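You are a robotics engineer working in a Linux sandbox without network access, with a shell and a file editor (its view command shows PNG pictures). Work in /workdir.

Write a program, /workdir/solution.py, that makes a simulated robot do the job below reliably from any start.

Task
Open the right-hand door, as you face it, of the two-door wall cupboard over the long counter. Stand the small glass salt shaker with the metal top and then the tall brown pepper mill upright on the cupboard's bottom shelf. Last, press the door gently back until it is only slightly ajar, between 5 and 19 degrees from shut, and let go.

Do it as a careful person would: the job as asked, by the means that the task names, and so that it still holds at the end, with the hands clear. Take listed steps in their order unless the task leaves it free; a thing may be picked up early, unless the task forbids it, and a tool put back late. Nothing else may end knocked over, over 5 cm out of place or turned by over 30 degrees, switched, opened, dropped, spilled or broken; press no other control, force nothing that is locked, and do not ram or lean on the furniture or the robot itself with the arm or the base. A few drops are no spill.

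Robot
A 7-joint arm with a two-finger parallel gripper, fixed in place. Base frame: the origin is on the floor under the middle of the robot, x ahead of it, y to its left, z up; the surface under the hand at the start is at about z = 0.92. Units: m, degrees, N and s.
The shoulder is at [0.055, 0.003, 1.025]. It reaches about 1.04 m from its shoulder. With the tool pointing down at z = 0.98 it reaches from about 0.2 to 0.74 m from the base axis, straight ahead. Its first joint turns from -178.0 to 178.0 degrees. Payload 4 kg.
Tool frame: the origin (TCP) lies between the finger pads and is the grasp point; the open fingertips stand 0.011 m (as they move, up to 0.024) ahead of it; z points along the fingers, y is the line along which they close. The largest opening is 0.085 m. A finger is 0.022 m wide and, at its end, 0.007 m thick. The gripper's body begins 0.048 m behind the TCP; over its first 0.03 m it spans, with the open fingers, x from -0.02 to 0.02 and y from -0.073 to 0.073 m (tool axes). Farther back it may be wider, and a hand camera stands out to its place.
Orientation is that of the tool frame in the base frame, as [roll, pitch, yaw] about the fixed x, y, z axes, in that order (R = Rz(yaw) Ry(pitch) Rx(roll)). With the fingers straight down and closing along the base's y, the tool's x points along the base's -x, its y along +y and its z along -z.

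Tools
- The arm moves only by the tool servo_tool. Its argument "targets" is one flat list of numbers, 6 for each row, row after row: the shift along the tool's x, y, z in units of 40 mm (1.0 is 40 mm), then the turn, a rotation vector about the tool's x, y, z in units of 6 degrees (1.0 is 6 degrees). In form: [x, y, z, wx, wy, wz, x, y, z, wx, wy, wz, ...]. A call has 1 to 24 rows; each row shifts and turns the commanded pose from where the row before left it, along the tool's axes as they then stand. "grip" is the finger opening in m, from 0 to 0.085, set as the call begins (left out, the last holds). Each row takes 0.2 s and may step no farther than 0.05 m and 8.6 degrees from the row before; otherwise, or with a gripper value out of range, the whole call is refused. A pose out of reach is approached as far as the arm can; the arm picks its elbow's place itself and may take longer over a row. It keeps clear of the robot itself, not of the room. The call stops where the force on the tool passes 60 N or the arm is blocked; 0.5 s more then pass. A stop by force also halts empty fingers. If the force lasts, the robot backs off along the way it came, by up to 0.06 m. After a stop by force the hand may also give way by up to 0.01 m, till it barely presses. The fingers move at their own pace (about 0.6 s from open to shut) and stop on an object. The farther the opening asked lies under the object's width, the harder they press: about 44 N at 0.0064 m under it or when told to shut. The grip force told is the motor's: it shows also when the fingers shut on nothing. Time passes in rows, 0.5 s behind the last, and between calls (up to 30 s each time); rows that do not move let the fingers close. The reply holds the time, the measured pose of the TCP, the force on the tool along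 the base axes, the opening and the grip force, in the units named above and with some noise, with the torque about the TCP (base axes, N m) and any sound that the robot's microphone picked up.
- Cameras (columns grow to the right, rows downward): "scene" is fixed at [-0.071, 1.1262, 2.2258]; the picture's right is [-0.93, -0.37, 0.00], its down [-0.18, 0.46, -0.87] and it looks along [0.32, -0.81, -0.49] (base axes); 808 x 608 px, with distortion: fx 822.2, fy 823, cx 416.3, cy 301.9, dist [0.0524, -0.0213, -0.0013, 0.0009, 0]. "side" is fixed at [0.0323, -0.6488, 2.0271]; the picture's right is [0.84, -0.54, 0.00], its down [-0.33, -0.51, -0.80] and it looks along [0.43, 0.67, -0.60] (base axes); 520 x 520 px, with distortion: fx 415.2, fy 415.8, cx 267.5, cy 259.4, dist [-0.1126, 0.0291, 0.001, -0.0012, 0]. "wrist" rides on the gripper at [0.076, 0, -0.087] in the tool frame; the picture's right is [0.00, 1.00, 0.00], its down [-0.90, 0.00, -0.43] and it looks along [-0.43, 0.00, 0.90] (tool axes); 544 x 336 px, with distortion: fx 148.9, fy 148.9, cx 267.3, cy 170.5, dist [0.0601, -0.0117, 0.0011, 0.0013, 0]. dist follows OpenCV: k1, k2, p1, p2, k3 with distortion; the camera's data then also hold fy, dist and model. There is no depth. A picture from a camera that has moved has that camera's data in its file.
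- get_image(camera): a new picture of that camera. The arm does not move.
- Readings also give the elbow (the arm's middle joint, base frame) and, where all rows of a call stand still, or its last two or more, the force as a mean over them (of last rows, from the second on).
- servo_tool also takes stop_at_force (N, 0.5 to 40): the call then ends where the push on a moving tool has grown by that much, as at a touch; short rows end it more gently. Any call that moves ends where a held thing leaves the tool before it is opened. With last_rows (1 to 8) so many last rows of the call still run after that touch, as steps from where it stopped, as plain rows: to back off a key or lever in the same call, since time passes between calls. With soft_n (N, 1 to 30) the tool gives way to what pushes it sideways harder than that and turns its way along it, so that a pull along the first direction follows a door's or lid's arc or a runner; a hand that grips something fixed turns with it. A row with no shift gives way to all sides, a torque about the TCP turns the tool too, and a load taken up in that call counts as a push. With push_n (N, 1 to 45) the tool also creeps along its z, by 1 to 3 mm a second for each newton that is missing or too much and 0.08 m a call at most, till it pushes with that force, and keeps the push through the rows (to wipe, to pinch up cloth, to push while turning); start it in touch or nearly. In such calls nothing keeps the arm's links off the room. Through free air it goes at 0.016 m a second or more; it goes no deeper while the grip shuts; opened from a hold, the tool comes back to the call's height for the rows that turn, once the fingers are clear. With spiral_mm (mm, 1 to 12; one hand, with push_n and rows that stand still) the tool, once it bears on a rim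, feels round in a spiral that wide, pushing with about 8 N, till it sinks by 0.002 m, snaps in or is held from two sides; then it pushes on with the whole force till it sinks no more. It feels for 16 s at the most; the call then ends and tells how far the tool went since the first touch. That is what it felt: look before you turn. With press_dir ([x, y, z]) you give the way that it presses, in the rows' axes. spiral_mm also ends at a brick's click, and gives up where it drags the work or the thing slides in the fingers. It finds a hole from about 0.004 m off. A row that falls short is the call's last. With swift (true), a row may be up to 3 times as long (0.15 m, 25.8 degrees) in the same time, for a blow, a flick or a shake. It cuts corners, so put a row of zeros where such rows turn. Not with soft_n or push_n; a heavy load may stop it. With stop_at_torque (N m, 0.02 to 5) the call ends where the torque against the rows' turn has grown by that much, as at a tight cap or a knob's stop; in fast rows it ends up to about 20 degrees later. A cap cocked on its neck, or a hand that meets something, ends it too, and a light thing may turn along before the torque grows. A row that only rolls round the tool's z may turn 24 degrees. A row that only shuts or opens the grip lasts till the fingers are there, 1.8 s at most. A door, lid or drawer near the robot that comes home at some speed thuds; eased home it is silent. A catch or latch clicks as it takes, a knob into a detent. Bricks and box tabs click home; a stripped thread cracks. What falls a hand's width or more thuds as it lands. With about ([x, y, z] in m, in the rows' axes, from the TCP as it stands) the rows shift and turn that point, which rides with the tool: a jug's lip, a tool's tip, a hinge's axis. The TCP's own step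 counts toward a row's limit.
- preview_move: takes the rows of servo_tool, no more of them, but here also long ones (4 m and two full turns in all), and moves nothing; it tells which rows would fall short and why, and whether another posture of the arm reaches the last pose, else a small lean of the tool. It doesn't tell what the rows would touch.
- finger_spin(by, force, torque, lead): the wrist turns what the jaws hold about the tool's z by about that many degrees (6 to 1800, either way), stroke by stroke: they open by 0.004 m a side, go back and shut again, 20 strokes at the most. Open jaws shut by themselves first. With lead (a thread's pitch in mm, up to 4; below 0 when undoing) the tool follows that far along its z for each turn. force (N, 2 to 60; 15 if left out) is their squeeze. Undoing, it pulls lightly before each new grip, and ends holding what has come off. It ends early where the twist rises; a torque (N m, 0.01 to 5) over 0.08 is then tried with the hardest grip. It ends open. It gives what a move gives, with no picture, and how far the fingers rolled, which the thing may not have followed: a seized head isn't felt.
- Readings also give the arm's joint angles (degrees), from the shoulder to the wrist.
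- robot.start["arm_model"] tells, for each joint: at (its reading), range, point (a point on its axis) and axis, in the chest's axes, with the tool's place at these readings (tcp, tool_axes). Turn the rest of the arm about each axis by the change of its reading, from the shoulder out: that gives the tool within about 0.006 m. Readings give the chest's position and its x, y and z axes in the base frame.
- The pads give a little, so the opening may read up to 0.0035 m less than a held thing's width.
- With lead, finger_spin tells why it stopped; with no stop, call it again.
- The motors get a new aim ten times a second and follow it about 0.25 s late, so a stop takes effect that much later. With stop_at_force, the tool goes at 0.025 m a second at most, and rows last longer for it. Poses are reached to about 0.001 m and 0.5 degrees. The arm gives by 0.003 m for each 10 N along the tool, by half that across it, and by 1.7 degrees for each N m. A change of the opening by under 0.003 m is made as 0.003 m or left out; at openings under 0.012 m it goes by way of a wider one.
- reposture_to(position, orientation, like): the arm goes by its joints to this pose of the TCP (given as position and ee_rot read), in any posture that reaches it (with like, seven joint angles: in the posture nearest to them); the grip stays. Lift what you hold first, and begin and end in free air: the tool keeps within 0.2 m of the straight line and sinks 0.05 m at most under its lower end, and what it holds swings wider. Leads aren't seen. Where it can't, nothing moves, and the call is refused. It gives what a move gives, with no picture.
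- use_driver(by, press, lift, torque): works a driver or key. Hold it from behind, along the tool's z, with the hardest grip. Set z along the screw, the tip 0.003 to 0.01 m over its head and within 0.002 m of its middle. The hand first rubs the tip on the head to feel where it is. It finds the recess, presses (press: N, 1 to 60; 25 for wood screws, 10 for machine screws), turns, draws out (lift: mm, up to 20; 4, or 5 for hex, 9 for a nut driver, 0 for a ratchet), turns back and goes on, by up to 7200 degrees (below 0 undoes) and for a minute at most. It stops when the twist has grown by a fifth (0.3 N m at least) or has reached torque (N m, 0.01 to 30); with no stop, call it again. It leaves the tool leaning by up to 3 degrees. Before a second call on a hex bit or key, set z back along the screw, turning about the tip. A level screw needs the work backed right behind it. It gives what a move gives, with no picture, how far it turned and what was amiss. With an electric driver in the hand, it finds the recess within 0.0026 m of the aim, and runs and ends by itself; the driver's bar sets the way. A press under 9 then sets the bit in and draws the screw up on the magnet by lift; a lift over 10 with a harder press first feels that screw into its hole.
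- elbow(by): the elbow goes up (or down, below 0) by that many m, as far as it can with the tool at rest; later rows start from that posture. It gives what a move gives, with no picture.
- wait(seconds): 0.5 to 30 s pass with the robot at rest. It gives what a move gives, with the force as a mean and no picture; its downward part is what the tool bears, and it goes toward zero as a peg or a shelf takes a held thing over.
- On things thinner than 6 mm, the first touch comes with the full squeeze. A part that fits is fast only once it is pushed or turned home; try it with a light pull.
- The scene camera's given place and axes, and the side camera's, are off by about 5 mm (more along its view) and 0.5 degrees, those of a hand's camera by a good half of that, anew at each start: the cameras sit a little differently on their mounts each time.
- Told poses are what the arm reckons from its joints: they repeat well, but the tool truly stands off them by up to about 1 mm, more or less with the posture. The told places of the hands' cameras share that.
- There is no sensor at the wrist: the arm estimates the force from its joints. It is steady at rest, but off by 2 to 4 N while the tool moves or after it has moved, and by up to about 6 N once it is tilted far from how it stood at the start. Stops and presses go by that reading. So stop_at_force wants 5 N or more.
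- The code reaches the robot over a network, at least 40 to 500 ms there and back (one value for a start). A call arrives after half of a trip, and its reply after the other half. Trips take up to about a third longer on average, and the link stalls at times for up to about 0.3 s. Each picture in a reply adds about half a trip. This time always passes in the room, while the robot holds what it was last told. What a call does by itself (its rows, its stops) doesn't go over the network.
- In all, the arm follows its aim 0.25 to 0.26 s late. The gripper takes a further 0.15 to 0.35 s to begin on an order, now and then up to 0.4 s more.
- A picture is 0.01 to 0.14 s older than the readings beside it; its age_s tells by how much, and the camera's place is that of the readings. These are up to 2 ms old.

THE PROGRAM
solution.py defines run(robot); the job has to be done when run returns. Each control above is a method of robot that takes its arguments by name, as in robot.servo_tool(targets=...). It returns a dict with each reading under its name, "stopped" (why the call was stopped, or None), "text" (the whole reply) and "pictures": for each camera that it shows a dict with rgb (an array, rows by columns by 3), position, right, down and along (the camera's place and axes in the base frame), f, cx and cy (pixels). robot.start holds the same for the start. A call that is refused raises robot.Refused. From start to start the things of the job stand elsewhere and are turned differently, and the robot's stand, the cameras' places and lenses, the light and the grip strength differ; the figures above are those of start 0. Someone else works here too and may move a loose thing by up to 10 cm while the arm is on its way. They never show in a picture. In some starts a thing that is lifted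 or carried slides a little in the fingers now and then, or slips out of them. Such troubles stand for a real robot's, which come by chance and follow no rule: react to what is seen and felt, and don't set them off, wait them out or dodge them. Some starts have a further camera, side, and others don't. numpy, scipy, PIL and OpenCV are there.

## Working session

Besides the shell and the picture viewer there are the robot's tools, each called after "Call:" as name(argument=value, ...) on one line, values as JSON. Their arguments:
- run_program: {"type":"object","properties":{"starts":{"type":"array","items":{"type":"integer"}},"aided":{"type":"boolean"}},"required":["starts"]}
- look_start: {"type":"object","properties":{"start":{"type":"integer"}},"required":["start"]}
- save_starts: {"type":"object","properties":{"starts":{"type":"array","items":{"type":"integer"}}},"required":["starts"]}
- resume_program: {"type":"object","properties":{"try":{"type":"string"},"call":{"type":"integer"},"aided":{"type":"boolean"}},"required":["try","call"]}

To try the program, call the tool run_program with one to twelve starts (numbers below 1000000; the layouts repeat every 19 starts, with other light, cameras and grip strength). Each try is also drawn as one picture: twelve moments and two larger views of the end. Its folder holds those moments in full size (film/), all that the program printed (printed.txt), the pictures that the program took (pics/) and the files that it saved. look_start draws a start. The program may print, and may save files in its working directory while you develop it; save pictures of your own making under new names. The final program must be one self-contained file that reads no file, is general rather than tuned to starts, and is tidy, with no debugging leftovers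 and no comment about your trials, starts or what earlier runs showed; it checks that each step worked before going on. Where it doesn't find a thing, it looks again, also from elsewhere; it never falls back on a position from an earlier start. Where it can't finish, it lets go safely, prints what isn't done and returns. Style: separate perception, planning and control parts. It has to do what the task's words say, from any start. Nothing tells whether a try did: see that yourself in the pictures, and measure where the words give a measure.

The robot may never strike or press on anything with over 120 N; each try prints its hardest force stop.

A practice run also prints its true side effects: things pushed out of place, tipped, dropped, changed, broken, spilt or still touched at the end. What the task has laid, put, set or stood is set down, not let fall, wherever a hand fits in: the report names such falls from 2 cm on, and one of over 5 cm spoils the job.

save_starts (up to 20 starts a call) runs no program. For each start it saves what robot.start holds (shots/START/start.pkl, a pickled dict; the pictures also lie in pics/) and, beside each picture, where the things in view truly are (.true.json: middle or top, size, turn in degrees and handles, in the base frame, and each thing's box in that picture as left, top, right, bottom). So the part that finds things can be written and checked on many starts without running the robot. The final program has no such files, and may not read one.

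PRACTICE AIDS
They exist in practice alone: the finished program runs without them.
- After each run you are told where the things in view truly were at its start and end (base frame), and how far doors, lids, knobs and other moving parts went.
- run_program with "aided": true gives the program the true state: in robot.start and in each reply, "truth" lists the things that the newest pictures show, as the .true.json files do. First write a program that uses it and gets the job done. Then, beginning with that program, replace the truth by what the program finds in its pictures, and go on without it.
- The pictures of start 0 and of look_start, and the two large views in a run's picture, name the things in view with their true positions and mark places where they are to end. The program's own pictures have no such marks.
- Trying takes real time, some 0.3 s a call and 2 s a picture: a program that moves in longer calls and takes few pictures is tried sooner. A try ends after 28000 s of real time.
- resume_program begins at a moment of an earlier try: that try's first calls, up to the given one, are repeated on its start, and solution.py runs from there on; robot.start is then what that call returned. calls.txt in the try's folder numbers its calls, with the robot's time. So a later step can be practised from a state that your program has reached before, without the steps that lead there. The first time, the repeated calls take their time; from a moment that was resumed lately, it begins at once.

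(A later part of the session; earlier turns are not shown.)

```bash
cd /workdir && sed -n 420,900p solution.py
```

```text
        flip = np.array([1.0, -1.0 if mirrored else 1.0, 1.0])
        low, rail, top, inner = DOOR_BOTTOM, DOOR_BOTTOM + cls.FRAME, cls.SEEN_TOP, DOOR_WIDTH - cls.FRAME
        points, tangents = strokes(
            ((0, 0.01, low), (0, DOOR_WIDTH - 0.01, low), 16), ((0, cls.FRAME, rail), (0, inner, rail), 10),
            ((0, 0, low), (0, 0, top), 16), ((0, DOOR_WIDTH, low), (0, DOOR_WIDTH, top), 16),
            ((0, cls.FRAME, rail), (0, cls.FRAME, top), 10), ((0, inner, rail), (0, inner, top), 10))
        hinges, yaws = hinges[:, None], yaws[:, None]
        face = picture.alignment(hinges + turned(points * flip, yaws), turned(tangents * flip, yaws), scale)[0]
        bar = cls._bar_score(picture, hinges + turned([*HANDLE_XY, 0.0] * flip, yaws), scale)
        return np.hstack([face, bar]).mean(1)

    @staticmethod
    def _bar_score(picture, feet, scale):
        """The match of points on both flanks of a handle's bar."""
        aside = HANDLE_RADIUS * unit(np.cross(feet - picture.position, UP))
        bar = feet + np.linspace(*HANDLE_ENDS, 14)[1:-1, None] * UP
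        return picture.alignment(np.hstack([bar + aside, bar - aside]), UP, scale)[0]

    @classmethod
    def _score(cls, pictures, guesses, scale):
        hinges, yaws = guesses[:, (0, 1, 3)], guesses[:, 2]
        others = hinges + turned([0.0, CUPBOARD_WIDTH, 0.0], yaws)
        return sum(cls._door_score(picture, origins, yaws, mirrored, scale) / 2
                   for picture in pictures for origins, mirrored in ((hinges, False), (others, True)))

    @staticmethod
    def _rim_score(pictures, points, inward):
        """How well the green counter's rim runs through the points."""
        total = 0.0
        for picture in pictures:
            (on, seen_on), (off, seen_off) = (picture.colour(points + step * inward) for step in (0.012, -0.012))
            greener = np.clip((on[..., 2] - off[..., 2]) / 0.06, -1, 1) * (seen_on & seen_off)
            edge = picture.alignment(points, np.cross(inward, UP), Picture.COARSE)[0]
            total += (greener * np.maximum(edge, 0)).mean(1)
        return total

    @classmethod
    def _counter_fronts(cls, pictures):
        """Lines that may be the counter's front edge: the yaw, and the distance from the base axis."""
        def score(lines):
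            points = turned(vectors(lines[:, 1:], np.linspace(-0.8, 0.8, 60), COUNTER_Z), lines[:, :1])
            return cls._rim_score(pictures, points, turned([1.0, 0.0, 0.0], lines[:, :1]))
        lines = lattice(np.arange(-90, 90) * DEG, np.arange(0.05, 0.6, 0.008))
        return peaks(lines, in_batches(score, lines), (6 * DEG, 0.04), 3)

    @classmethod
    def kitchen(cls, pictures):
        """The kitchen frame, looked for everywhere, and how well it matches."""
        right, left = ((COUNTER_FRONT, y, COUNTER_Z) for y in COUNTER_ENDS)
        back = np.array([0.25, 0.0, 0.0])
        rim, along = strokes((left + back, left, 10), (left, right, 50), (right, right + back, 10))

        def score(guesses, scale):
            origins, yaws = guesses[:, None, (0, 1, 3)], guesses[:, 2:3]
            return (cls._score(pictures, guesses, scale)
                    + cls._rim_score(pictures, origins + turned(rim, yaws), turned(np.cross(UP, along), yaws)))
        guesses = np.vstack([lattice(distance - COUNTER_FRONT + np.arange(-3, 4) * 0.008, np.arange(-0.9, 0.5, 0.01),
                                     yaw + np.arange(-2, 3) * DEG, [0.0])
                             for yaw, distance in cls._counter_fronts(pictures)])
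        guesses[:, :2] = turned(guesses[:, :3], guesses[:, 2])[:, :2]
        guess, match = search(score, guesses, (0.015, 0.015, 5 * DEG, 1.0), (0.004, 0.004, 0.5 * DEG, 0.0))
        return Kitchen(*guess[:3]), match

    @classmethod
    def refined(cls, picture, kitchen):
        """The kitchen frame from a close look at the shut doors, and how well it matches."""
        shifts = np.arange(-6, 7) * 0.008
        guesses = lattice(kitchen.x + shifts, kitchen.y + shifts, kitchen.yaw + np.arange(-2, 3) * DEG,
                          (-0.004, 0.0, 0.004))
        guess, match = search(lambda batch, scale: cls._score([picture], batch, scale), guesses,
                              (0.015, 0.015, 5 * DEG, 1.0), (0.003, 0.003, 0.4 * DEG, 0.002))
        # The handle's place is seen well, the yaw no better than it was known before.
        yaw = (guess[2] + kitchen.yaw) / 2
        hinge = Kitchen(*guess[:3]).to_base([*HANDLE_XY, 0.0]) - turned([*HANDLE_XY, 0.0], yaw)
        return Kitchen(*hinge[:2], yaw), match

    @classmethod
    def door(cls, pictures, kitchen, least=-1 * DEG, most=112 * DEG):
        """The right door's angle, and how well it matches."""
        def score(angles, scale):
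            hinges = np.tile([kitchen.x, kitchen.y, 0.0], (len(angles), 1))
            return np.mean([cls._door_score(picture, hinges, kitchen.yaw + angles, False, scale)
                            for picture in pictures], 0)
        angles = np.arange(least, most, 0.25 * DEG)
        scores = (score(angles, Picture.FINE) + score(angles, Picture.COARSE)) / 2
        return angles[scores.argmax()], scores.max()


def mount_error(picture, tcp, tool):
    """How far the hand's camera sits from its told place, in the tool frame, by the open finger pads."""
    y, out, tip, root = FULL_GAP / 2, FULL_GAP / 2 + 0.007, 0.0095, -0.028
    points, tangents = strokes(
        ((0.011, y + 0.001, tip), (0.011, out - 0.001, tip), 8),
        ((0.009, y, tip), (-0.009, y, tip), 10),
        ((-0.011, y, tip - 0.002), (-0.011, y, root + 0.004), 12),
        ((0.011, out, tip - 0.001), (0.011, out, tip - 0.009), 6),
        ((0.011, y + 0.0005, tip - 0.003), (0.011, y + 0.0005, root + 0.002), 6),
        ((0.011, y + 0.002, root), (0.011, out - 0.001, root), 4))
    points, tangents = (np.vstack([values, values * [1, -1, 1]]) for values in (points, tangents))

    def score(errors, scale):
        return picture.alignment(tcp + (points - errors[:, None]) @ tool.T, tangents @ tool.T, scale)[0].mean(1)
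    return search(score, lattice(*[np.arange(-8, 9) * 0.0015] * 3), 0.003, (0.001,) * 3)


def counter_colour(picture, kitchen):
    """A function that gives the counter's colour behind points, or NaN where the picture doesn't show counter."""
    free = lattice(np.arange(COUNTER_FRONT + 0.02, CLUTTER_FRONT, 0.02), np.arange(-0.45, 0.8, 0.02), [COUNTER_Z])
    colours, seen = picture.colour(kitchen.to_base(free))
    usual, eye = np.median(colours[seen], axis=0) if seen.sum() > 30 else np.nan, picture.position

    def behind(points):
        reach = (eye[2] - COUNTER_Z) / np.maximum(eye[2] - points[..., 2:], 1e-3)
        on_counter = kitchen.from_base(eye + reach * (points - eye))[..., :1] > COUNTER_FRONT + 0.01
        return np.where(on_counter, usual, np.nan) + np.zeros(3)
    return behind


@dataclass(frozen=True)
class Look:
    """How an item shows in pictures."""
    profile: tuple              # heights and radii up its side, as far as the rounded top
    rounding: float             # radius of the top's edge
    knob: tuple                 # height and radius of the metal ball on top
    body: tuple                 # heights between which it has its own colour
    warmer: float               # how much redder than the counter that colour is
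    browner: tuple              # how much browner it is: too little, fitting from and to, too much
    pale: bool                  # whether the body is paler than the top
    droop: float                # how far its top hangs when it lies


LOOKS = {
    SALT: Look(profile=((0.005, 0.0192), (0.058, 0.0173), (0.0735, 0.017)), rounding=0.012,
               knob=(0.073, 0.0162), body=(0.012, 0.042), warmer=0.1, browner=(-0.3, -0.1, 0.26, 0.4),
               pale=True, droop=3.5 * DEG),
    PEPPER: Look(profile=((0.0025, 0.027), (0.052, 0.0245), (0.12, 0.0213), (0.153, 0.0237)), rounding=0.013,
                 knob=(0.1745, 0.0065), body=(0.02, 0.15), warmer=0.25, browner=(0.1, 0.33, 0.8, 1.1),
                 pale=False, droop=1.6 * DEG)}


@dataclass(frozen=True)
class Sighting:
    """Where an item seems to be."""
    spot: Spot
    support: float              # by how much the pictures match better than chance, in all
    close: float                # the match in the first picture, the hand's


class ItemFinder:
    """Finds a round item by its outline and its colour. A search returns a Spot and its match."""

    CHANCE, CLEAR, PLAIN = 0.3, 0.36, 0.62  # matches that mean nothing, that will do from near by, that leave no doubt
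    OUTLINED, HELD = 0.24, 0.09             # matches of the edges alone that will do: very near, and in the fingers

    def __init__(self, item):
        self.item, self.look = item, LOOKS[item]
        heights, radii = np.transpose(self.look.profile)
        self.heights = np.linspace(heights[0], heights[-1], 12)[:, None]
        self.radii = np.interp(self.heights, heights, radii)
        self.slopes = np.gradient(self.radii[:, 0], self.heights[:, 0])[:, None]

    def outline(self, feet, axes, camera):
        """Points and tangents of the two flanks, the foot, the top and the knob as a camera sees them."""
        feet, axes = feet[:, None], axes[:, None]
        level = ((camera - feet) * axes).sum(-1, keepdims=True)
        towards = camera - feet - level * axes
        distance = np.linalg.norm(towards, axis=-1, keepdims=True) + 1e-6
        towards = towards / distance
        aside = np.cross(axes, towards)
        cosines = np.clip((self.radii + self.slopes * (level - self.heights)) / distance, -0.9, 0.9)
        parts = []
        for side in (1, -1):
            outward = cosines * towards + side * np.sqrt(1 - cosines ** 2) * aside
            parts.append((feet + self.heights * axes + self.radii * outward, axes + self.slopes * outward))
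        angles = np.linspace(-60, 60, 7)[:, None] * DEG
        outward = np.cos(angles) * np.sign(level) * towards + np.sin(angles) * aside
        parts.append((feet + self.heights[0] * axes + self.radii[0] * outward, np.cross(axes, outward)))
        top = self.heights[-1], self.radii[-1] - self.look.rounding, self.look.rounding, angles
        knob = self.look.knob[0], 0.0, self.look.knob[1], 2.6 * angles
        for height, ring, radius, turns in (top, knob):
            view = unit(feet + height * axes - camera)
            normals = np.cos(turns) * np.cross(aside, view) + np.sin(turns) * aside
            outward = unit(normals - (normals * axes).sum(-1, keepdims=True) * axes)
            parts.append((feet + height * axes + ring * outward + radius * normals, np.cross(normals, view)))
        return parts

    def _edge_score(self, picture, feet, axes, scale):
        one, other, foot, top, knob = (picture.alignment(*part, scale)[0].mean(1)
                                       for part in self.outline(feet, axes, picture.position))
        return 0.17 * (one + other + np.minimum(one, other) + foot + top) + 0.15 * knob

    def _patches(self, picture, feet, axes):
        """Points as a camera sees them: within the item's four sides, just beyond, on its knob, and up its face."""
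        feet, axes, radius = feet[:, None], axes[:, None], self.item.radius
        view = unit(feet + self.item.height / 2 * axes - picture.position)
        aside = unit(np.cross(view, axes))
        along, across = np.cross(aside, view), np.linspace(-0.4, 0.4, 4)[:, None] * radius * aside
        body = feet + np.linspace(*self.look.body, 4)[:, None] * axes
        top = feet + self.heights[-1] * axes + across
        order = np.arange(0.5, 16)[:, None]
        spiral = 0.8 * np.sqrt(order / 16) * (np.cos(2.4 * order) * aside + np.sin(2.4 * order) * along)
        facing = np.stack([0.87 * np.cross(aside, axes) + share * aside for share in (-0.45, 0.0, 0.45)])
        return (np.stack([body + 0.35 * radius * aside, body - 0.35 * radius * aside, body, top]),
                np.stack([body + 1.6 * radius * aside, body - 1.6 * radius * aside,
                          feet + across - 1.5 * radius * along, top + 1.5 * radius * along]),
                feet + self.look.knob[0] * axes + self.look.knob[1] * spiral,
                body + 0.85 * radius * facing)

    def _colour_score(self, picture, feet, axes, ground=None):
        """How well the item's colour stands out on all four sides, and its metal glints.

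        With the ground's colour given, it counts against the item where something else surrounds it.
        """
        patches = self._patches(picture, feet, axes)
        colours, seen = zip(*map(picture.colour, patches))
        (inside, beside, knob, face), (seen_inside, seen_beside, seen_knob, seen_face) = colours, seen
        lighter, warmer, _ = np.moveaxis(inside - beside, -1, 0)
        fit = np.minimum(np.clip(warmer / self.look.warmer, -1, 1),
                         np.interp(warmer - 0.15 * lighter, self.look.browner, (-1, 1, 1, -1)))
        sides = (fit * (seen_inside & seen_beside)).mean(2)
        glint = np.clip((knob[..., 0].std(1) - 0.06) / 0.12, 0, 1) * seen_knob.all(1)
        score = 0.2 * sides.mean(0) + 0.06 * sides.min(0) + 0.14 * glint * np.clip(2 * sides.mean(0), 0, 1)
        if self.look.pale:
            plain_view = seen_face.all((0, 2)) & seen_knob.all(1) & (seen_beside.mean((0, 2)) > 0.7)
            score -= plain_view * self._pallor_faults(face[..., 0], knob[..., 0], beside[..., 0], axes)
        if ground is not None:
            lighter, warmer, _ = np.moveaxis(beside - ground(patches[1]), -1, 0)
            foreign = np.clip(np.maximum((np.abs(lighter) - 0.35) / 0.3, (warmer - 0.06) / 0.07), 0, 1)
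            score -= 0.5 * np.nan_to_num(foreign * seen_beside).mean((0, 2))
        return score

    @staticmethod
    def _pallor_faults(face, knob, beside, axes):
        """What speaks against an evenly pale body under a dark top. Lying, the body catches more light."""
        uneven = (face.std(2).mean(0) - 0.1) / 0.15
        dark_body = (0.3 - 0.5 * axes[:, 2] - face.mean((0, 2)) + knob.mean(1)) / 0.35
        light_top = (np.median(knob, 1) - np.median(beside, (0, 2)) - 0.05) / 0.25
        return np.array([0.15, 0.2, 0.2]) @ np.clip([uneven, dark_body, light_top], 0, 1)

    def _search(self, pictures, place, guesses, apart, steps, tint, count=4):
        """place turns guesses into feet and axes; tint scores the colours in a picture for these."""
        def score(batch, scale):
            placed = place(batch)
            return np.mean([self._edge_score(picture, *placed, scale) + tint(picture, *placed)
                            for picture in pictures], 0)
        if len(guesses) > 4000:
            likeness = in_batches(lambda batch: tint(pictures[0], *place(batch)), guesses)
            guesses = guesses[np.argsort(-likeness)[:4000]]
        guess, match = search(score, guesses, apart, steps, count)
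        return Spot(*(values[0] for values in place(guess[None]))), match

    def standing(self, pictures, kitchen, area, level=COUNTER_Z):
        """Upright in an area of the kitchen frame, given as the ranges of x and y."""
        def place(guesses):
            return kitchen.to_base(vectors(*guesses.T, level)), np.tile(UP, (len(guesses), 1))

        def tint(*placed):
            return self._colour_score(*placed) if level == COUNTER_Z else 0.0
        guesses = lattice(*(np.arange(low, high + 0.001, 0.006) for low, high in area))
        return self._search(pictures, place, guesses, 0.02, (0.003, 0.003), tint)

    def tilted(self, pictures, kitchen, area, headings, tilts, wary=False):
        """Tipped towards one of the headings by one of the tilts, its foot on the counter and its middle in the area.

        A wary search wants bare counter around the item, so as not to take a part of something else for it.
        """
        grounds = {picture: counter_colour(picture, kitchen) if wary else None for picture in pictures}

        def place(guesses):
            x, y, heading, tilt = guesses.T
            axes = turned(vectors(np.sin(tilt), 0.0, np.cos(tilt)), heading)
            below = kitchen.to_base(vectors(x, y, COUNTER_Z + self.item.radius * np.abs(np.sin(tilt))))
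            return below - axes * [1.0, 1.0, 0.0] * self.item.height / 2, axes

        def tint(picture, feet, axes):
            return self._colour_score(picture, feet, axes, grounds[picture])
        guesses = lattice(*(np.arange(low, high + 0.001, 0.008) for low, high in area), headings, tilts)
        steps = (0.003, 0.003, 3 * DEG, 2 * DEG if len(tilts) > 1 else 0.0)
        return self._search(pictures, place, guesses, (0.03, 0.03, 60 * DEG, 20 * DEG), steps, tint, 8)

    def lying(self, pictures, kitchen, area, headings=np.arange(0, 360, 10) * DEG, wary=True):
        """On its side on the counter."""
        return self.tilted(pictures, kitchen, area, headings, [90 * DEG + self.look.droop], wary)

    def again(self, pictures, kitchen, spot, leeway, wary=False):
        """Much as it is at a spot on the counter, within a leeway."""
        area, spread = square(kitchen.from_base(spot.point(self.item.height / 2)), leeway), np.array([-8, 0, 8]) * DEG
        if spot.upright:
            return self.standing(pictures, kitchen, area)
        if spot.leaning:
            return self.tilted(pictures, kitchen, area, spot.heading + spread, spot.tilt + spread / 2)
        return self.lying(pictures, kitchen, area, spot.heading + spread, wary)

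    def outlined(self, picture, spot):
        """Whether a close picture shows the item's outline at a spot. Against the light, its colour doesn't show."""
        return self._edge_score(picture, spot.foot[None], spot.axis[None], Picture.FINE)[0] > self.OUTLINED

    def _sighting(self, pictures, kitchen, spot, wary):
        """A find in one of the pictures, held against all of them."""
        spots, matches = zip(*(self.again([picture], kitchen, spot, 0.024, wary) for picture in pictures))
        support = np.maximum(np.array(matches) - self.CHANCE, 0).sum()
        return Sighting(spots[0] if matches[0] > self.CLEAR else spot, support, matches[0])

    def sightings(self, pictures, kitchen, area, upright):
        """The best find in each picture of an area of the counter."""
        finds = [(self.standing if upright else self.lying)([picture], kitchen, area) for picture in pictures]
        return [self._sighting(pictures, kitchen, spot, True) for spot, match in finds if match > self.CHANCE]

    def toppled(self, pictures, kitchen, middle):
        """Sightings around a point where the hand's picture plainly shows it lying or leaning against something."""
        area = square(kitchen.from_base(middle), 0.056)
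        finds = (self.lying(pictures[:1], kitchen, area, wary=False),
                 self.tilted(pictures[:1], kitchen, area, np.arange(0, 360, 15) * DEG, np.arange(12, 80, 8) * DEG))
        return [self._sighting(pictures, kitchen, spot, False) for spot, match in finds if match > self.PLAIN]

    def held(self, picture, tcp, tool, hand):
        """How far the foot of the item between the fingers hangs below the TCP, and the match."""
        axis = np.cos(hand.dip) * tool[:, 0] - np.sin(hand.dip) * tool[:, 2]

        def score(guesses, scale):
            feet = tcp - guesses[:, :1] * axis + guesses[:, 1:] * np.cross(axis, tool[:, 1])
            return (self._edge_score(picture, feet, np.tile(axis, (len(feet), 1)), scale)
                    - 0.04 * np.minimum((guesses[:, 1] / 0.007) ** 2, 1))
        guesses = lattice(np.arange(hand.drop - 0.006, self.item.height, 0.001), np.arange(-5, 7) * 0.002)
        guess, match = search(score, guesses, (0.005, 0.01), (0.0005, 0.001))
        return guess[0], match


class Eyes:
    """Takes pictures and makes them ready."""

    def __init__(self, robot, arm, driver):
        self.robot, self.arm, self.driver = robot, arm, driver
        self.cameras = sorted(robot.start["pictures"], key=lambda camera: camera != "wrist")
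        self.mount_errors = []

    def _ready(self, camera, data):
        body, (tcp, tool) = Body(Hand(self.driver.gap)), self.driver.frame
        if camera == "wrist":
            if self.driver.gap > FULL_GAP - 0.001 and len(self.mount_errors) < 5:
                self.mount_errors.append(mount_error(Picture(data, np.zeros((0, 3)), np.zeros(0)), tcp, tool)[0])
            data = {**data, "position": data["position"] + tool @ np.median(self.mount_errors or [np.zeros(3)], axis=0)}
        return Picture(data, body.centres(self.arm.forward(self.driver.posture[None]))[0], body.radii)

    def first(self):
        """The pictures given at the start, the hand's first."""
        return [self._ready(camera, self.robot.start["pictures"][camera]) for camera in self.cameras]

    def look(self, camera="wrist"):
        return self._ready(camera, self.robot.get_image(camera=camera)["pictures"][camera])

    def look_round(self):
        """New pictures from all cameras, the hand's first."""
        return [self.look(camera) for camera in self.cameras]

# ======================================================================================
# Planning
# ======================================================================================

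def box_distance(points, low, high):
    x, y, z = (np.maximum(np.maximum(low[k] - points[..., k], points[..., k] - high[k]), 0)
               for k in range(3))
    return np.sqrt(x * x + y * y + z * z)


def rod_distance(points, start, end):
    along, offset = np.subtract(end, start), points - start
    share = np.clip((offset * along).sum(-1) / (along * along).sum(-1), 0, 1)
    return np.linalg.norm(offset - share[..., None] * along, axis=-1)


def cone_distance(points, middle, heights, radii):
    up = points[..., 2] - COUNTER_Z
    aside = np.linalg.norm(points[..., :2] - middle, axis=-1) - np.interp(up, heights, radii)
    return np.hypot(np.maximum(aside, 0), np.maximum(up - heights[-1], 0))


def item_distance(points, item, spot):
    offset = points - spot.foot
    along = offset @ spot.axis
    aside = np.sqrt(np.maximum((offset * offset).sum(-1) - along * along, 0))
    return np.hypot(np.maximum(aside - item.radius, 0), np.maximum(np.maximum(-along, along - item.height), 0))


class Clearance:
    """Distances of the arm, the hand and its load, all taken as balls, from their surroundings."""

    FURNITURE = (                                                       # boxes, kitchen frame
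        ((COUNTER_FRONT, -0.70, 0.0), (0.4, 0.9, COUNTER_Z)),           # counter
        ((0.14, -0.90, 0.0), (0.4, 0.9, 1.22)),                         # bottles at the wall
        ((-0.50, 0.86, 0.0), (0.4, 2.0, 1.15)),                         # cooker and pans
        ((-0.20, 0.85, 1.55), (0.4, 2.0, 2.5)),                         # cooker hood
        ((0.26, -2.0, 0.0), (0.4, 2.0, 2.5)),                           # wall and its rail
        ((-2.0, -2.0, 0.0), (0.4, -0.80, 2.5)),                         # end wall
        ((DOOR_THICKNESS, 0.0, DOOR_BOTTOM), (0.4, 0.4, SHELF_Z)),      # bottom shelf
        ((0.0, 0.0, DOOR_BOTTOM), (0.4, 0.028, 2.5)),                   # side and hinges
        ((0.03, 0.0, 1.694), (0.4, 0.4, 2.5)),                          # upper shelves
        ((0.0, 0.4, DOOR_BOTTOM), (0.4, CUPBOARD_WIDTH, 2.5)),          # left half
        ((-0.045, 0.428, 1.485), (0.0, 0.442, 1.655)))                  # left handle
    ROUND_WARE = (                                                      # cooking things next to the free strip
        ((-0.028, 0.098), (0.0, 0.04, 0.115), (0.06, 0.098, 0.12)),     # bowl
        ((-0.068, -0.348), (0.0, 0.145), (0.045, 0.068)),               # jug
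        ((-0.068, -0.152), (0.018,), (0.09,)))                          # trivet
    FLAT_WARE = (
        ((-0.13, 0.232, 0.0), (0.045, 0.455, 0.939)),                   # scale
        ((-0.1, -0.455, 0.0), (-0.07, -0.4, 1.06)))                     # the jug's handle
    LOOSE = ((COUNTER_FRONT + 0.01, -0.9, 0.0), (0.4, 0.9, COUNTER_Z + PEPPER.height))
    DOOR = (((0.0, 0.0, DOOR_BOTTOM), (DOOR_THICKNESS, DOOR_WIDTH, DOOR_TOP)),
            ((-0.045, 0.355, 1.485), (0.0, 0.369, 1.655)))
    STAND = (((-0.05, 0.16, 0.7), (-0.05, 0.16, 1.5), 0.032),           # rods, base frame: mast
             ((-0.025, 0.125, 1.55), (-0.025, 0.195, 1.55), 0.072))    # head on the mast

    def __init__(self, room, hand, aloft=False):
        """Aloft, the space that loose things may take up on the counter is shunned as well.

        It is out of bounds while an item's place is unknown, and else counts as a little tight.
        """
        self.room = room
        self.boxes = self.FURNITURE + (((room.clutter, -0.9, 0.0), (0.4, 0.9, 1.075)),)
        all_known = len(room.spots) + bool(hand.item) == 2
        self.loose_gap = np.inf if not aloft else 0.033 if all_known else -np.inf
        self.body = Body(hand)
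        self.radii = self.body.radii

    def __call__(self, links, door=None):
        """The clearance of each ball. With door angles given, the fingers may touch the door."""
        balls, shoulder, elbow = self.body.centres(links), links[2][:, 1:2], links[2][:, 3:4]
        local = self.room.kitchen.from_base(balls)
        gaps = [box_distance(local, *box) for box in self.boxes]
        gaps += [item_distance(balls, item, spot) for item, spot in self.room.spots.items()]
        if self.room.clutter > CLUTTER_FRONT:
            gaps += [cone_distance(local, *cone) + self.room.brush for cone in self.ROUND_WARE]
            gaps += [box_distance(local, *box) + self.room.brush for box in self.FLAT_WARE]
        on_door = turned(local, -self.room.door if door is None else -door[:, None])
        to_door = np.minimum(*(box_distance(on_door, *box) for box in self.DOOR))
        if door is not None:
            to_door[:, Body.FINGERS] = np.inf
        to_self = np.minimum(rod_distance(balls, shoulder, elbow),
                             rod_distance(balls, shoulder, shoulder - [0.0, 0.0, 0.4])) - 0.06
        to_self[:, :8] = np.inf
        for start, end, radius in self.STAND:
            to_self = np.minimum(to_self, rod_distance(balls, start, end) - radius)
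        gaps += [to_door, np.maximum(box_distance(local, *self.LOOSE), self.loose_gap + self.radii)]
        # The arm also watches out for the robot itself, so half the margin will do there.
        return np.minimum(np.minimum.reduce(gaps) - self.radii, 2 * (to_self - self.radii))


@dataclass
class Option:
    """One way to do a manoeuvre."""
    cost: float
    choice: np.ndarray
    first: np.ndarray           # the posture at its beginning


class Manoeuvre:
    """A family of tool paths for the servo, one for each choice of values within bounds."""
    bounds = ()

    def path(self, choice):
        """The poses, with the steps along the last axis but one."""
        raise NotImplementedError

    def doors(self, choice):
        """The door's angle at each step, where the hand works the door."""
        return None

    def dislike(self, choice):
        """The cost of a choice as such."""
        return 0.0

    def stages(self, room):
        """The room and the hand at each step."""
        raise NotImplementedError


def steps_between(first, last, count):
    """count evenly spaced poses after first, up to last."""
    share = np.arange(1, count + 1)[:, None] / count
    return first[..., None, :] + share * (last - first)[..., None, :]
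```

```bash
cd /workdir && sed -n 900,1400p solution.py
```

```text
class View(Manoeuvre):
    """Aim the hand's camera at a point of the kitchen frame.

    Chosen are the hand's heading and dip, and its distance from the point.
    """

    def __init__(self, room, point, headings, dips, distances):
        self.kitchen, self.point = room.kitchen, np.asarray(point, float)
        self.bounds = (headings, dips, distances)

    def path(self, choice):
        heading, dip, distance = choice[..., :1], choice[..., 1:2], choice[..., 2:3]
        return drawn_back(self.kitchen.pose(self.point, heading, dip), distance)

    def dislike(self, choice):
        low, high = np.array(self.bounds).T
        return (((2 * choice - low - high) / (high - low)) ** 2).sum(-1)

    def stages(self, room):
        return [(room, Hand())]


class Pull(Manoeuvre):
    """Take the handle, swing the door, and draw back. The hand swivels on the round bar.

    Chosen are the door's final angle, the hand's heading against the door at first and at last,
    and its dip.
    """
    GAP, RELEASE_GAP, HEIGHT, RETREAT = 0.05, 0.032, 1.55, 0.09
    PAD_MIDDLE = 0.003          # how far ahead of the TCP the bar is held
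    APPROACH, ARC = 4, 20

    def __init__(self, room, final_angles):
        self.kitchen, self.door = room.kitchen, room.door
        self.bounds = (final_angles, (-25 * DEG, 20 * DEG), (-68 * DEG, 20 * DEG), (-40 * DEG, 0.0))

    def doors(self, choice):
        share = np.r_[np.zeros(self.APPROACH), np.linspace(0, 1, self.ARC + 1), np.ones(3)]
        return self.door + share * (choice[..., :1] - self.door)

    def path(self, choice):
        door = self.doors(choice)
        share = (door - self.door) / (choice[..., :1] - self.door)
        heading = door + choice[..., 1:2] + share * (choice[..., 2:3] - choice[..., 1:2])
        poses = self.kitchen.pose(turned([*HANDLE_XY, self.HEIGHT], door), heading, choice[..., 3:4])
        back = np.r_[np.linspace(0.13, 0, self.APPROACH + 1), np.zeros(self.ARC), np.linspace(0, self.RETREAT, 4)[1:]]
        return shifted(poses, back + self.PAD_MIDDLE)

    def dislike(self, choice):
        final, first, last, dip = choice.T
        return (3.0 * (self.bounds[0][1] - final) + 12.0 * np.maximum(88 * DEG - final, 0) + 3.0 * first ** 2
                + 0.5 * (dip + 15 * DEG) ** 2 + 8.0 * np.maximum(-last - 45 * DEG, 0) ** 2)

    def stages(self, room):
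        return ([(room, Hand(self.GAP))] * (self.APPROACH + 1) + [(room, Hand(0.012))] * (self.ARC - 1)
                + [(room, Hand(self.RELEASE_GAP))] * 4)


class Press(Manoeuvre):
    """Press the door towards shut with the closed fingertips on its bottom rail, and draw back.

    Chosen are the distance from the hinge, the hand's heading against the door at first and at
    last, and its dip.
    """
    HEIGHT, STAND_OFF = 1.495, 0.07
    APPROACH, ARC = 2, 20
    bounds = ((0.22, 0.29), (-60 * DEG, 30 * DEG), (-35 * DEG, 35 * DEG), (-60 * DEG, -5 * DEG))

    def __init__(self, room, final):
        self.kitchen, self.door, self.final = room.kitchen, room.door, final

    def doors(self, choice):
        angles = np.r_[[self.door] * self.APPROACH, np.linspace(self.door, self.final, self.ARC + 1),
                       [self.final] * 2]
        return np.broadcast_to(angles, choice.shape[:-1] + angles.shape)

    def path(self, choice):
        door, dip = self.doors(choice), choice[..., 3:4]
        share = (door - self.door) / (self.final - self.door)
        slant = choice[..., 1:2] + share * (choice[..., 2:3] - choice[..., 1:2])
        tip = ((0.024 * np.cos(dip) + 0.011 * np.abs(np.sin(dip))) * np.cos(slant)
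               + 0.007 * np.abs(np.sin(slant)))
        off = self.STAND_OFF * np.r_[1.0, 0.5, np.zeros(self.ARC + 1), 0.6, 1.2]
        on_door = vectors(-tip - off, choice[..., :1], self.HEIGHT + 0.02 * np.sin(dip))
        return self.kitchen.pose(turned(on_door, door), door + slant, dip)

    def dislike(self, choice):
        radius, first, last, dip = choice.T
        return 5.0 * (0.29 - radius) + 1.0 * first ** 2 + 3.0 * last ** 2 + (dip + 25 * DEG) ** 2

    def stages(self, room):
        return [(room, Hand(0.0))] * (self.APPROACH + self.ARC + 3)


class Grasp(Manoeuvre):
    """Come down to an item from a look from above, grip it, and go on with it. style picks one of several kinds."""
    NEAR, GRIP, ONWARD = 4, 6, 5
    HIGH_Z = 1.16
    LOWEST = 0.027              # height of the TCP that keeps the fingertips off the counter

    def __init__(self, room, item, style):
        self.kitchen, self.item, self.spot, self.style = room.kitchen, item, room.spots[item], style

    def anew(self, room):
        """The same, for where the item is in another state of the room."""
        return type(self)(room, self.item, self.style)

    def inward(self, point):
        """How far the middle of the free strip lies from a point, along the kitchen's x."""
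        return (COUNTER_FRONT + CLUTTER_FRONT) / 2 - 0.01 - self.kitchen.from_base(point)[0]

    def there_and_on(self, grip, distance, look, lower, shifts):
        """The way down to the grip, from a distance with a dip to look at; and on by the given shifts."""
        share = np.array([1.0, 0.72, 0.45, 0.2, 0.03, 0.0, 0.0])
        approach = drawn_back(grip, np.array([0.085, 0.085, 0.085, 0.08, 0.06, 0.03, 0.0]) + share * (distance - 0.085))
        approach[..., 2] += share * (self.HIGH_Z - lower - approach[..., :1, 2])
        approach[..., 4] += share * (look - grip[..., 4])
        onward = grip + vectors(*np.moveaxis(turned(shifts, self.kitchen.yaw), -1, 0), 0.0, 0.0)
        return np.concatenate([approach, onward], -2)

    def stages(self, room):
        room = replace(room, clutter=max(room.clutter, self.kitchen.from_base(self.point)[0] + self.free_behind))
        return ([(room, Hand(self.gap))] * (self.NEAR + 1) + [(room.without(self.item), Hand(self.gap))] * 2
                + [(room.without(self.item), self.hand)] * self.ONWARD)


class Pick(Grasp):
    """Grip an item so that it is upright when the hand is at a given dip, and lift it.

    Chosen are the heading; how far the item is brought towards the middle of the free strip on its way up;
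    the distance and the dip for the look from above; and how much lower than usual a steep hand stays,
    to pass under the door.
    """
    LIFT = 0.21
    STEEP_DIPS = (35 * DEG, 55 * DEG, 80 * DEG)
    RISING_DIPS = (-12 * DEG, -22 * DEG)    # these lend the arm more reach for an item that lies
    STEEP_REACH = 0.036         # how far down from an item's top a steep hand can grip it
    MISFIT = (-0.009, 0.004)    # by how much the fingers' gap on the item may differ from its width

    def __init__(self, room, item, dip):
        super().__init__(room, item, dip)
        spot, drop = self.spot, item.height - self.STEEP_REACH if dip in self.STEEP_DIPS else item.grip_height
        self.hand = Hand(item.grip_width, item, dip, drop)
        self.point, self.dip = spot.point(drop), dip + spot.tilt
        self.point[2] = max(self.point[2], COUNTER_Z + self.LOWEST)
        self.gap = FULL_GAP if spot.upright else min(item.grip_width + 0.03, FULL_GAP)
        self.free_behind = 0.055 if self.dip < 30 * DEG else 0.16   # so far the counter is taken to be free
        self.bounds = ((-np.pi, np.pi) if spot.upright else (spot.heading,) * 2, sorted((0.0, self.inward(self.point))),
                       (0.09, 0.16), 0.7 * self.dip + np.array([10, 45]) * DEG,
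                       (0.0, 0.0 if self.dip < 30 * DEG else 0.1))

    def path(self, choice):
        heading, inward, distance, look, lower = (choice[..., k:k + 1] for k in range(5))
        shares = [0.3, 0.6, 0.85, 1.0, 1.0] if self.spot.leaning else [0.0, 0.3, 0.7, 1.0, 1.0]
        shifts = vectors(inward * shares, 0.0, (self.LIFT - lower) * [0.1, 0.3, 0.5, 0.75, 1.0])
        return self.there_and_on(vectors(*self.point, heading, self.dip), distance, look, lower, shifts)

    def dislike(self, choice):
        _, inward, distance, look, lower = choice.T
        return (12.0 * np.abs(self.inward(self.point) - inward) + 60.0 * (distance - 0.13) ** 2
                + 3.0 * (look - np.mean(self.bounds[3])) ** 2 + 8.0 * lower)


class Drag(Grasp):
    """Grip an item that lies wedged or far away from whichever end will do, slide it to a better place, and let go.

    It goes out to the middle of the free strip, and then along it towards the robot. Chosen are where along it
    the fingers grip; the hand's slew against it, its dip and its height; and how much of the way it is slid.
    """
    BRUSHES = (0.008, 0.025)    # the kinds: by how much the margin round the cooking things is cut
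    ONWARD, OUT = 7, Grasp.GRIP + 5
    EASY_REACH, LONGEST = 0.55, 0.18
    MISFIT = (-0.018, 0.016)

    def __init__(self, room, item, brush):
        super().__init__(room, item, brush)
        self.hand, self.gap = Hand(item.grip_width), item.grip_width + 0.022
        self.point, self.free_behind = self.spot.point(item.height / 2), 0.16
        too_far = np.clip(np.linalg.norm(self.point[:2]) - self.EASY_REACH, 0.0, self.LONGEST)
        to_robot = turned(-self.point, -self.kitchen.yaw)[1]
        self.way = np.array([self.inward(self.point), np.clip(to_robot, -too_far, too_far)])
        self.bounds = ((0.012, item.height - 0.022), (-20 * DEG, 20 * DEG), (35 * DEG, 85 * DEG), (self.LOWEST, 0.044),
                       (0.5, 1.0))

    def path(self, choice):
        along, slew, dip, height, share = (choice[..., k:k + 1] for k in range(5))
        x, y, _ = np.moveaxis(self.spot.point(along[..., None]), -1, 0)
        heading = self.spot.heading + slew + np.pi * (along > self.item.height / 2)
        shifts = vectors(share * self.way[0] * [0.3, 0.65, 1.0, 1.0, 1.0, 1.0, 1.0],
                         share * self.way[1] * [0.0, 0.0, 0.0, 0.5, 1.0, 1.0, 1.0], [0.0] * 5 + [0.1, 0.19])
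        grip = vectors(x, y, COUNTER_Z + height, heading, dip)
        return self.there_and_on(grip, 0.1, 0.5 * dip + 40 * DEG, 0.0, shifts)

    def dislike(self, choice):
        _, slew, _, height, share = choice.T
        return 15.0 * slew ** 2 + 200.0 * (height - self.LOWEST) + 12.0 * (1 - share) * np.linalg.norm(self.way)

    def stages(self, room):
        return super().stages(replace(room, brush=self.style))


class Place(Manoeuvre):
    """Carry the held item in over the shelf, set it down and draw back.

    Chosen are its place in the kitchen frame, the heading, and a slight lean that lends the arm more reach.
    """
    OVER, DOWN = 5, 6
    SURFACE = SHELF_Z

    def __init__(self, room, hand):
        self.kitchen, self.hand = room.kitchen, hand
        self.gap = hand.item.grip_width + 0.02
        self.bounds = ((0.04 + hand.item.radius, 0.12), hand.item.lane, (-40 * DEG, 40 * DEG), (0.0, 6 * DEG))

    def spot(self, choice):
        return Spot(self.kitchen.to_base([choice[0], choice[1], self.SURFACE]))

    def down(self, choice):
        x, y, heading, lean = (choice[..., k:k + 1] for k in range(4))
        height = self.SURFACE + self.hand.drop + lean * self.hand.item.radius
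        return shifted(self.kitchen.pose(vectors(x, y, height), heading, self.hand.dip - lean), lean * self.hand.drop)

    def path(self, choice):
        back = np.r_[np.linspace(1, 0, self.OVER + 1), 0.0, 0.25, 0.5, 0.75, 1.0]
        up = np.array([1.0, 1.0, 1.0, 1.0, 0.75, 0.5, 0.0, 0.1, 0.3, 0.6, 0.9])
        return shifted(self.down(choice), back * (choice[..., :1] + 0.07) / np.cos(choice[..., 2:3]),
                       up * self.hand.item.hover)

    def dislike(self, choice):
        x, y, heading, lean = choice.T
        leave_room = 10.0 * (self.bounds[1][1] - y) if self.hand.item is SALT else 0.0
        from_below = 4.0 * max(-3 * DEG - self.hand.dip, 0)
        return 30.0 * np.maximum(0.10 - x, 0) + 0.5 * heading ** 2 + 25.0 * lean + leave_room + from_below

    def stages(self, room):
        return [(room, self.hand)] * (self.OVER + 1) + [(room, Hand(self.gap))] * 5


class SetDown(Place):
    """Stand the held item on the free part of the counter, and draw back and up."""
    SURFACE = COUNTER_Z

    def __init__(self, room, hand):
        super().__init__(room, hand)
        self.others = [spot.point(item.height / 2) for item, spot in room.spots.items()]
        self.bounds = ((-0.34, -0.22), (-0.2, 0.5), (-np.pi, np.pi), (0.0, 0.0))

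    def path(self, choice):
        poses = drawn_back(self.down(choice), np.r_[np.zeros(self.DOWN + 1), 0.04, 0.08, 0.1, 0.1])
        # Over its place the item is still clear of the counter, however far it has slid in the fingers.
        poses[..., :self.DOWN, 2] += np.linspace(0.15, self.hand.item.height - self.hand.drop + 0.01, self.DOWN)
        poses[..., -2:, 2] += [0.5, 1.0] * np.maximum(Grasp.HIGH_Z - poses[..., -1:, 2], 0)
        return poses

    def dislike(self, choice):
        points = self.down(choice)[:, 0, :3]
        crowding = sum(np.maximum(0.25 - np.linalg.norm(points - other, axis=1), 0) for other in self.others)
        return 20.0 * (crowding + np.maximum(np.abs(np.linalg.norm(points[:, :2], axis=1) - 0.5) - 0.05, 0))


@dataclass
class Plan:
    """A way to a manoeuvre, and the choice made for it."""
    cost: float
    manoeuvre: Manoeuvre
    choice: np.ndarray
    legs: np.ndarray            # rows: a pose to go straight to, then a height for the elbow (or NaN)
    last: np.ndarray            # the posture at the manoeuvre's end
    origin: int = 0             # which of the given beginnings it sets out from

    @property
    def path(self):
        return self.manoeuvre.path(self.choice)


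@dataclass
class Trials:
    """Many motions rehearsed side by side. One that fails gets an infinite cost."""
    q: np.ndarray
    pose: np.ndarray
    cost: np.ndarray
    origin: np.ndarray
    legs: np.ndarray            # a tuple of them for each trial
    tries: np.ndarray           # how often a search has gone on from each

    @classmethod
    def begin(cls, postures, poses, costs=0.0):
        q, poses = np.atleast_2d(postures, poses)
        legs, zeros = np.empty(len(q), object), np.zeros(len(q))
        legs.fill(())
        return cls(q.copy(), poses.copy(), zeros + costs, np.arange(len(q)), legs, zeros)

    def __getitem__(self, index):
        return Trials(*(values[index] for values in vars(self).values()))

    def __add__(self, other):
        return Trials(*map(np.concatenate, zip(vars(self).values(), vars(other).values())))

    @property
    def alive(self):
        return np.isfinite(self.cost)

    def thinned(self):
        """The cheapest of each group of trials that end in much the same posture."""
        order = np.argsort(self.cost)
        return self[order[np.unique(np.round(self.q[order] / 0.45), axis=0, return_index=True)[1]]]


class Rehearsal:
    """Works out what the arm will do on its way to a manoeuvre and in it, and what that costs."""

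    LEAST_GAP, TRAVEL_GAP, GOOD_GAP = 0.006, 0.018, 0.035
    LEAST_SLACK, TRAVEL_SLACK = 5 * DEG, 10 * DEG

    def __init__(self, arm, room, hand, manoeuvre, postures):
        self.arm, self.room, self.hand, self.manoeuvre = arm, room, hand, manoeuvre
        self.clearance = Clearance(room, hand, aloft=True)
        self.effort = 2.0 if hand.item else 1.0
        # A way may begin in a tighter spot than it would choose.
        self.least_gaps = np.minimum(self.TRAVEL_GAP, self.clearance(arm.forward(postures)).min(0) - 0.003)
        self.least_slack = min(self.TRAVEL_SLACK, arm.slack(postures).min() - 2 * DEG)

    def _step(self, trials, index, q, poses, clearance, door=None, travelling=True):
        """Move some trials on to poses near by; returns how strained they are there."""
        q, links, error, ease = self.arm.solve(q, poses, 2)
        gaps, slack = clearance(links, door), self.arm.slack(q)
        good = (error < 0.002) & (ease > 0.02) & (np.abs(q - trials.q[index]).max(1) < 25 * DEG)
        if travelling:
            good &= (gaps > self.least_gaps).all(1) & (slack > self.least_slack)
            gaps = gaps - 0.015
        else:
            good &= (gaps.min(1) > self.LEAST_GAP) & (slack > self.LEAST_SLACK)
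        trials.q[index], trials.pose[index] = q, poses
        trials.cost[index[~good]] = np.inf
        return (((np.maximum(self.GOOD_GAP - gaps, 0) / 0.02) ** 3).sum(1)
                + (np.maximum(22 * DEG - slack, 0) / (10 * DEG)) ** 2
                + (np.maximum(0.08 - ease, 0) / 0.03) ** 2)

    def travel(self, trials, legs):
        """Add a leg to each trial."""
        for k, leg in enumerate(legs):
            trials.legs[k] += (leg,)
        self._glide(trials, legs[:, :5])
        self._swivel(trials, legs[:, 5])

    def _glide(self, trials, ends):
        begins, span = trials.pose.copy(), ends - trials.pose
        trials.cost += self.effort * (travel_cost(span) + 0.1)
        counts = np.ceil(np.maximum(np.linalg.norm(span[:, :3], axis=1) / 0.045,
                                    np.linalg.norm(span[:, 3:], axis=1) / (9 * DEG)))
        for step in range(1, int(counts.max()) + 1):
            index = np.flatnonzero(trials.alive & (counts >= step))
            if not len(index):
                break
            poses = begins[index] + span[index] * (step / counts[index, None])
            strain = self._step(trials, index, trials.q[index], poses, self.clearance)
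            strain += np.maximum(-poses[:, 0], 0) / 0.03        # the hand keeps in front of the robot
            if self.hand.item:      # a load is carried over the free strip rather than the floor or the cooking things
                depth = self.room.kitchen.from_base(poses[:, :3])[:, 0]
                strain += np.maximum(COUNTER_FRONT + 0.15 - depth, 0) / 0.05
                strain += np.maximum(depth - CLUTTER_FRONT + 0.1, 0) / 0.1
            trials.cost[index] += 0.15 * strain

    def _swivel(self, trials, heights):
        index = np.flatnonzero(trials.alive & np.isfinite(heights))
        trials.cost[index] += 0.25 * self.effort
        for _ in range(24):
            height, direction, rate = self.arm.swivel(trials.q[index])
            rise = heights[index] - height
            busy = np.abs(rise) > 0.004
            trials.cost[index[busy & (rate < 0.008)]] = np.inf
            busy &= trials.alive[index]
            index, turn = index[busy], np.clip(rise[busy] / rate[busy], -0.2, 0.2)
            if not len(index):
                return
            moved = trials.q[index] + turn[:, None] * direction[busy]
            strain = self._step(trials, index, moved, trials.pose[index], self.clearance)
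            trials.cost[index] += 0.15 * strain + 0.2 * self.effort * np.abs(turn)
        trials.cost[index] = np.inf

    def perform(self, trials, choices, begin=0):
        """Let each trial do the manoeuvre with its choice, from a step on."""
        paths, doors = self.manoeuvre.path(choices), self.manoeuvre.doors(choices)
        worst = np.zeros(len(choices))
        for step, stage in list(enumerate(self.manoeuvre.stages(self.room)))[begin:]:
            index = np.flatnonzero(trials.alive)
            if not len(index):
                break
            strain = self._step(trials, index, trials.q[index], paths[index, step], Clearance(*stage),
                                None if doors is None else doors[index, step], travelling=False)
            trials.cost[index] += strain / paths.shape[1]
            worst[index] = np.maximum(worst[index], strain)
        trials.cost += 0.5 * worst + self.manoeuvre.dislike(choices)


def travel_cost(span):
    return np.linalg.norm(span[..., :3], axis=-1) + 0.25 * np.linalg.norm(span[..., 3:5], axis=-1)


class Planner:
    """Chooses how to do a manoeuvre and how to get there, by rehearsing many ways."""

    JOINT_WEIGHTS = np.array([1.0, 1.2, 0.7, 1.0, 0.5, 0.7, 0.35])
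    PATIENCE, MOST_GROWTHS = 3, 40
    FAIR_TRAVEL, REGRIP_COST = 8.0, 7.0
    VIA_SPREAD, HIGHEST_VIA = np.array([0.12, 0.12, 0.12, 0.5, 0.35]), 1.85

    def __init__(self, arm):
        self.arm = arm
        self.random = np.random.default_rng(0)

    def options(self, room, manoeuvre, count=1800):
        """Good ways to do a manoeuvre from unlike postures, however the arm got there; the best first."""
        low, high = np.array(manoeuvre.bounds).T
        hand = manoeuvre.stages(room)[0][1]
        rehearsal = Rehearsal(self.arm, room, hand, manoeuvre, self.arm.rest[None])
        arrival = rehearsal.clearance
        found = []
        for spread in (0.0, 0.2, 0.1):
            if found:
                parents = self.random.choice(found, count // 3)
                choices = self.random.normal([option.choice for option in parents], spread * (high - low))
                choices = np.clip(choices, low, high)
                seeds = self.random.normal([option.first for option in parents], 2 * spread)
            else:
                choices = self.random.uniform(low, high, (count, len(low)))
                seeds = self.random.uniform(*self.arm.limits.T, (count, 7))
            poses = manoeuvre.path(choices)[:, 0]
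            first, links, _, _ = self.arm.solve(seeds, poses, 16)
            can_arrive = arrival(links).min(1) > Rehearsal.TRAVEL_GAP
            can_arrive &= self.arm.slack(first) > Rehearsal.TRAVEL_SLACK
            trials = Trials.begin(first, poses, np.where(can_arrive, 0.0, np.inf))
            rehearsal.perform(trials, choices)
            found += [Option(*row) for row in zip(trials.cost, choices, first) if np.isfinite(row[0])]
            found = self._unlike(found, lambda option: option.first, 24)
        return found

    @staticmethod
    def _unlike(candidates, posture, most):
        kept = []
        for candidate in sorted(candidates, key=lambda candidate: candidate.cost):
            if all(np.abs(posture(candidate) - posture(other)).max() > 0.7 for other in kept):
                kept.append(candidate)
                if len(kept) == most:
                    break
        return kept

    def plans(self, room, hand, manoeuvre, options, starts, count=700):
        """Plans that end in unlike postures, the best first. starts are the Trials to set out from."""
        if not options:
            return []
        rehearsal = Rehearsal(self.arm, room, hand, manoeuvre, starts.q)
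        tree, found, thrift = starts + starts[:0], [], 1.0
        for growth in range(self.MOST_GROWTHS):
            found += self._finish(rehearsal, self._aim(rehearsal, tree, options, thrift, count))
            best = min([plan.cost for plan in found], default=np.inf)
            if best < starts.cost.min() + options[0].cost + rehearsal.effort * (0.5 + 0.4 * growth):
                break
            tree += self._advance(rehearsal, self._aim(rehearsal, tree, options, thrift, count))
            if not found and growth >= self.PATIENCE:       # a long way round will have to do
                tree, thrift = tree + self._roam(rehearsal, tree, count), 0.7 * thrift
            tree = tree.thinned()
        found = self._unlike(found, lambda plan: plan.last, 8)
        for spread in (0.6, 0.4, 0.2) * (1 if thrift == 1 else 3) if found else ():
            best = found[0]
            shorter = [replace(best, legs=np.delete(best.legs, k, 0)) for k in range(len(best.legs) - 1)]
            for plan in [best] + shorter:
                found += self._vary(rehearsal, starts, plan, spread, count // (3 if plan is best else 12))
            found = self._unlike(found, lambda plan: plan.last, 8)
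        return found

    def _aim(self, rehearsal, tree, options, thrift, count):
        """Promising pairs of a trial and an option: the trials, and the choices, poses and postures."""
        choices, firsts = (np.array([getattr(option, name) for option in options]) for name in ("choice", "first"))
        goals = np.repeat(rehearsal.manoeuvre.path(choices)[None, :, 0], len(tree.q), 0)
        goals[..., 3] = nearest_turn(goals[..., 3], tree.pose[:, None, 3])
        costs = (thrift * (tree.cost[:, None] + [option.cost for option in options])
                 + 0.4 * np.sqrt(tree.tries / 4)[:, None] + rehearsal.effort * travel_cost(goals - tree.pose[:, None])
                 + 0.8 * np.linalg.norm((firsts - tree.q[:, None]) * self.JOINT_WEIGHTS, axis=2))
        odds = 1.0 / (0.7 + costs - costs.min()).ravel() ** 4
        trial, option = np.unravel_index(self.random.choice(odds.size, count, p=odds / odds.sum()), costs.shape)
        np.add.at(tree.tries, trial, 1)
        goals = goals[trial, option]
        turn = goals[:, 3] - tree.pose[trial, 3]
        goals[:, 3] -= 2 * np.pi * np.sign(turn) * (self.random.random(count) < 0.5 * np.abs(turn) / np.pi - 0.1)
        return tree[trial], choices[option], goals, firsts[option]

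    def _advance(self, rehearsal, aims):
        """Trials that go one leg farther, about towards the manoeuvre."""
        trials, _, goals, _ = aims
        share = self.random.uniform(-0.6, 1.0, (len(goals), 1))
        turn_apart = self.random.random(goals.shape) < (0, 0, 0, 0.3, 0.3)
        share = np.where(turn_apart, self.random.uniform(-0.6, 1.4, goals.shape), share)
        return self._branch(rehearsal, trials, trials.pose + np.clip(share, 0, 1) * (goals - trials.pose))

    def _roam(self, rehearsal, tree, count):
        """Trials that go one leg farther in any direction, mostly from where few have been."""
        _, cells, crowds = np.unique(np.round(tree.q[:, :3] / 0.45), axis=0, return_inverse=True, return_counts=True)
        odds = 1.0 / crowds[cells.ravel()] ** 2
```

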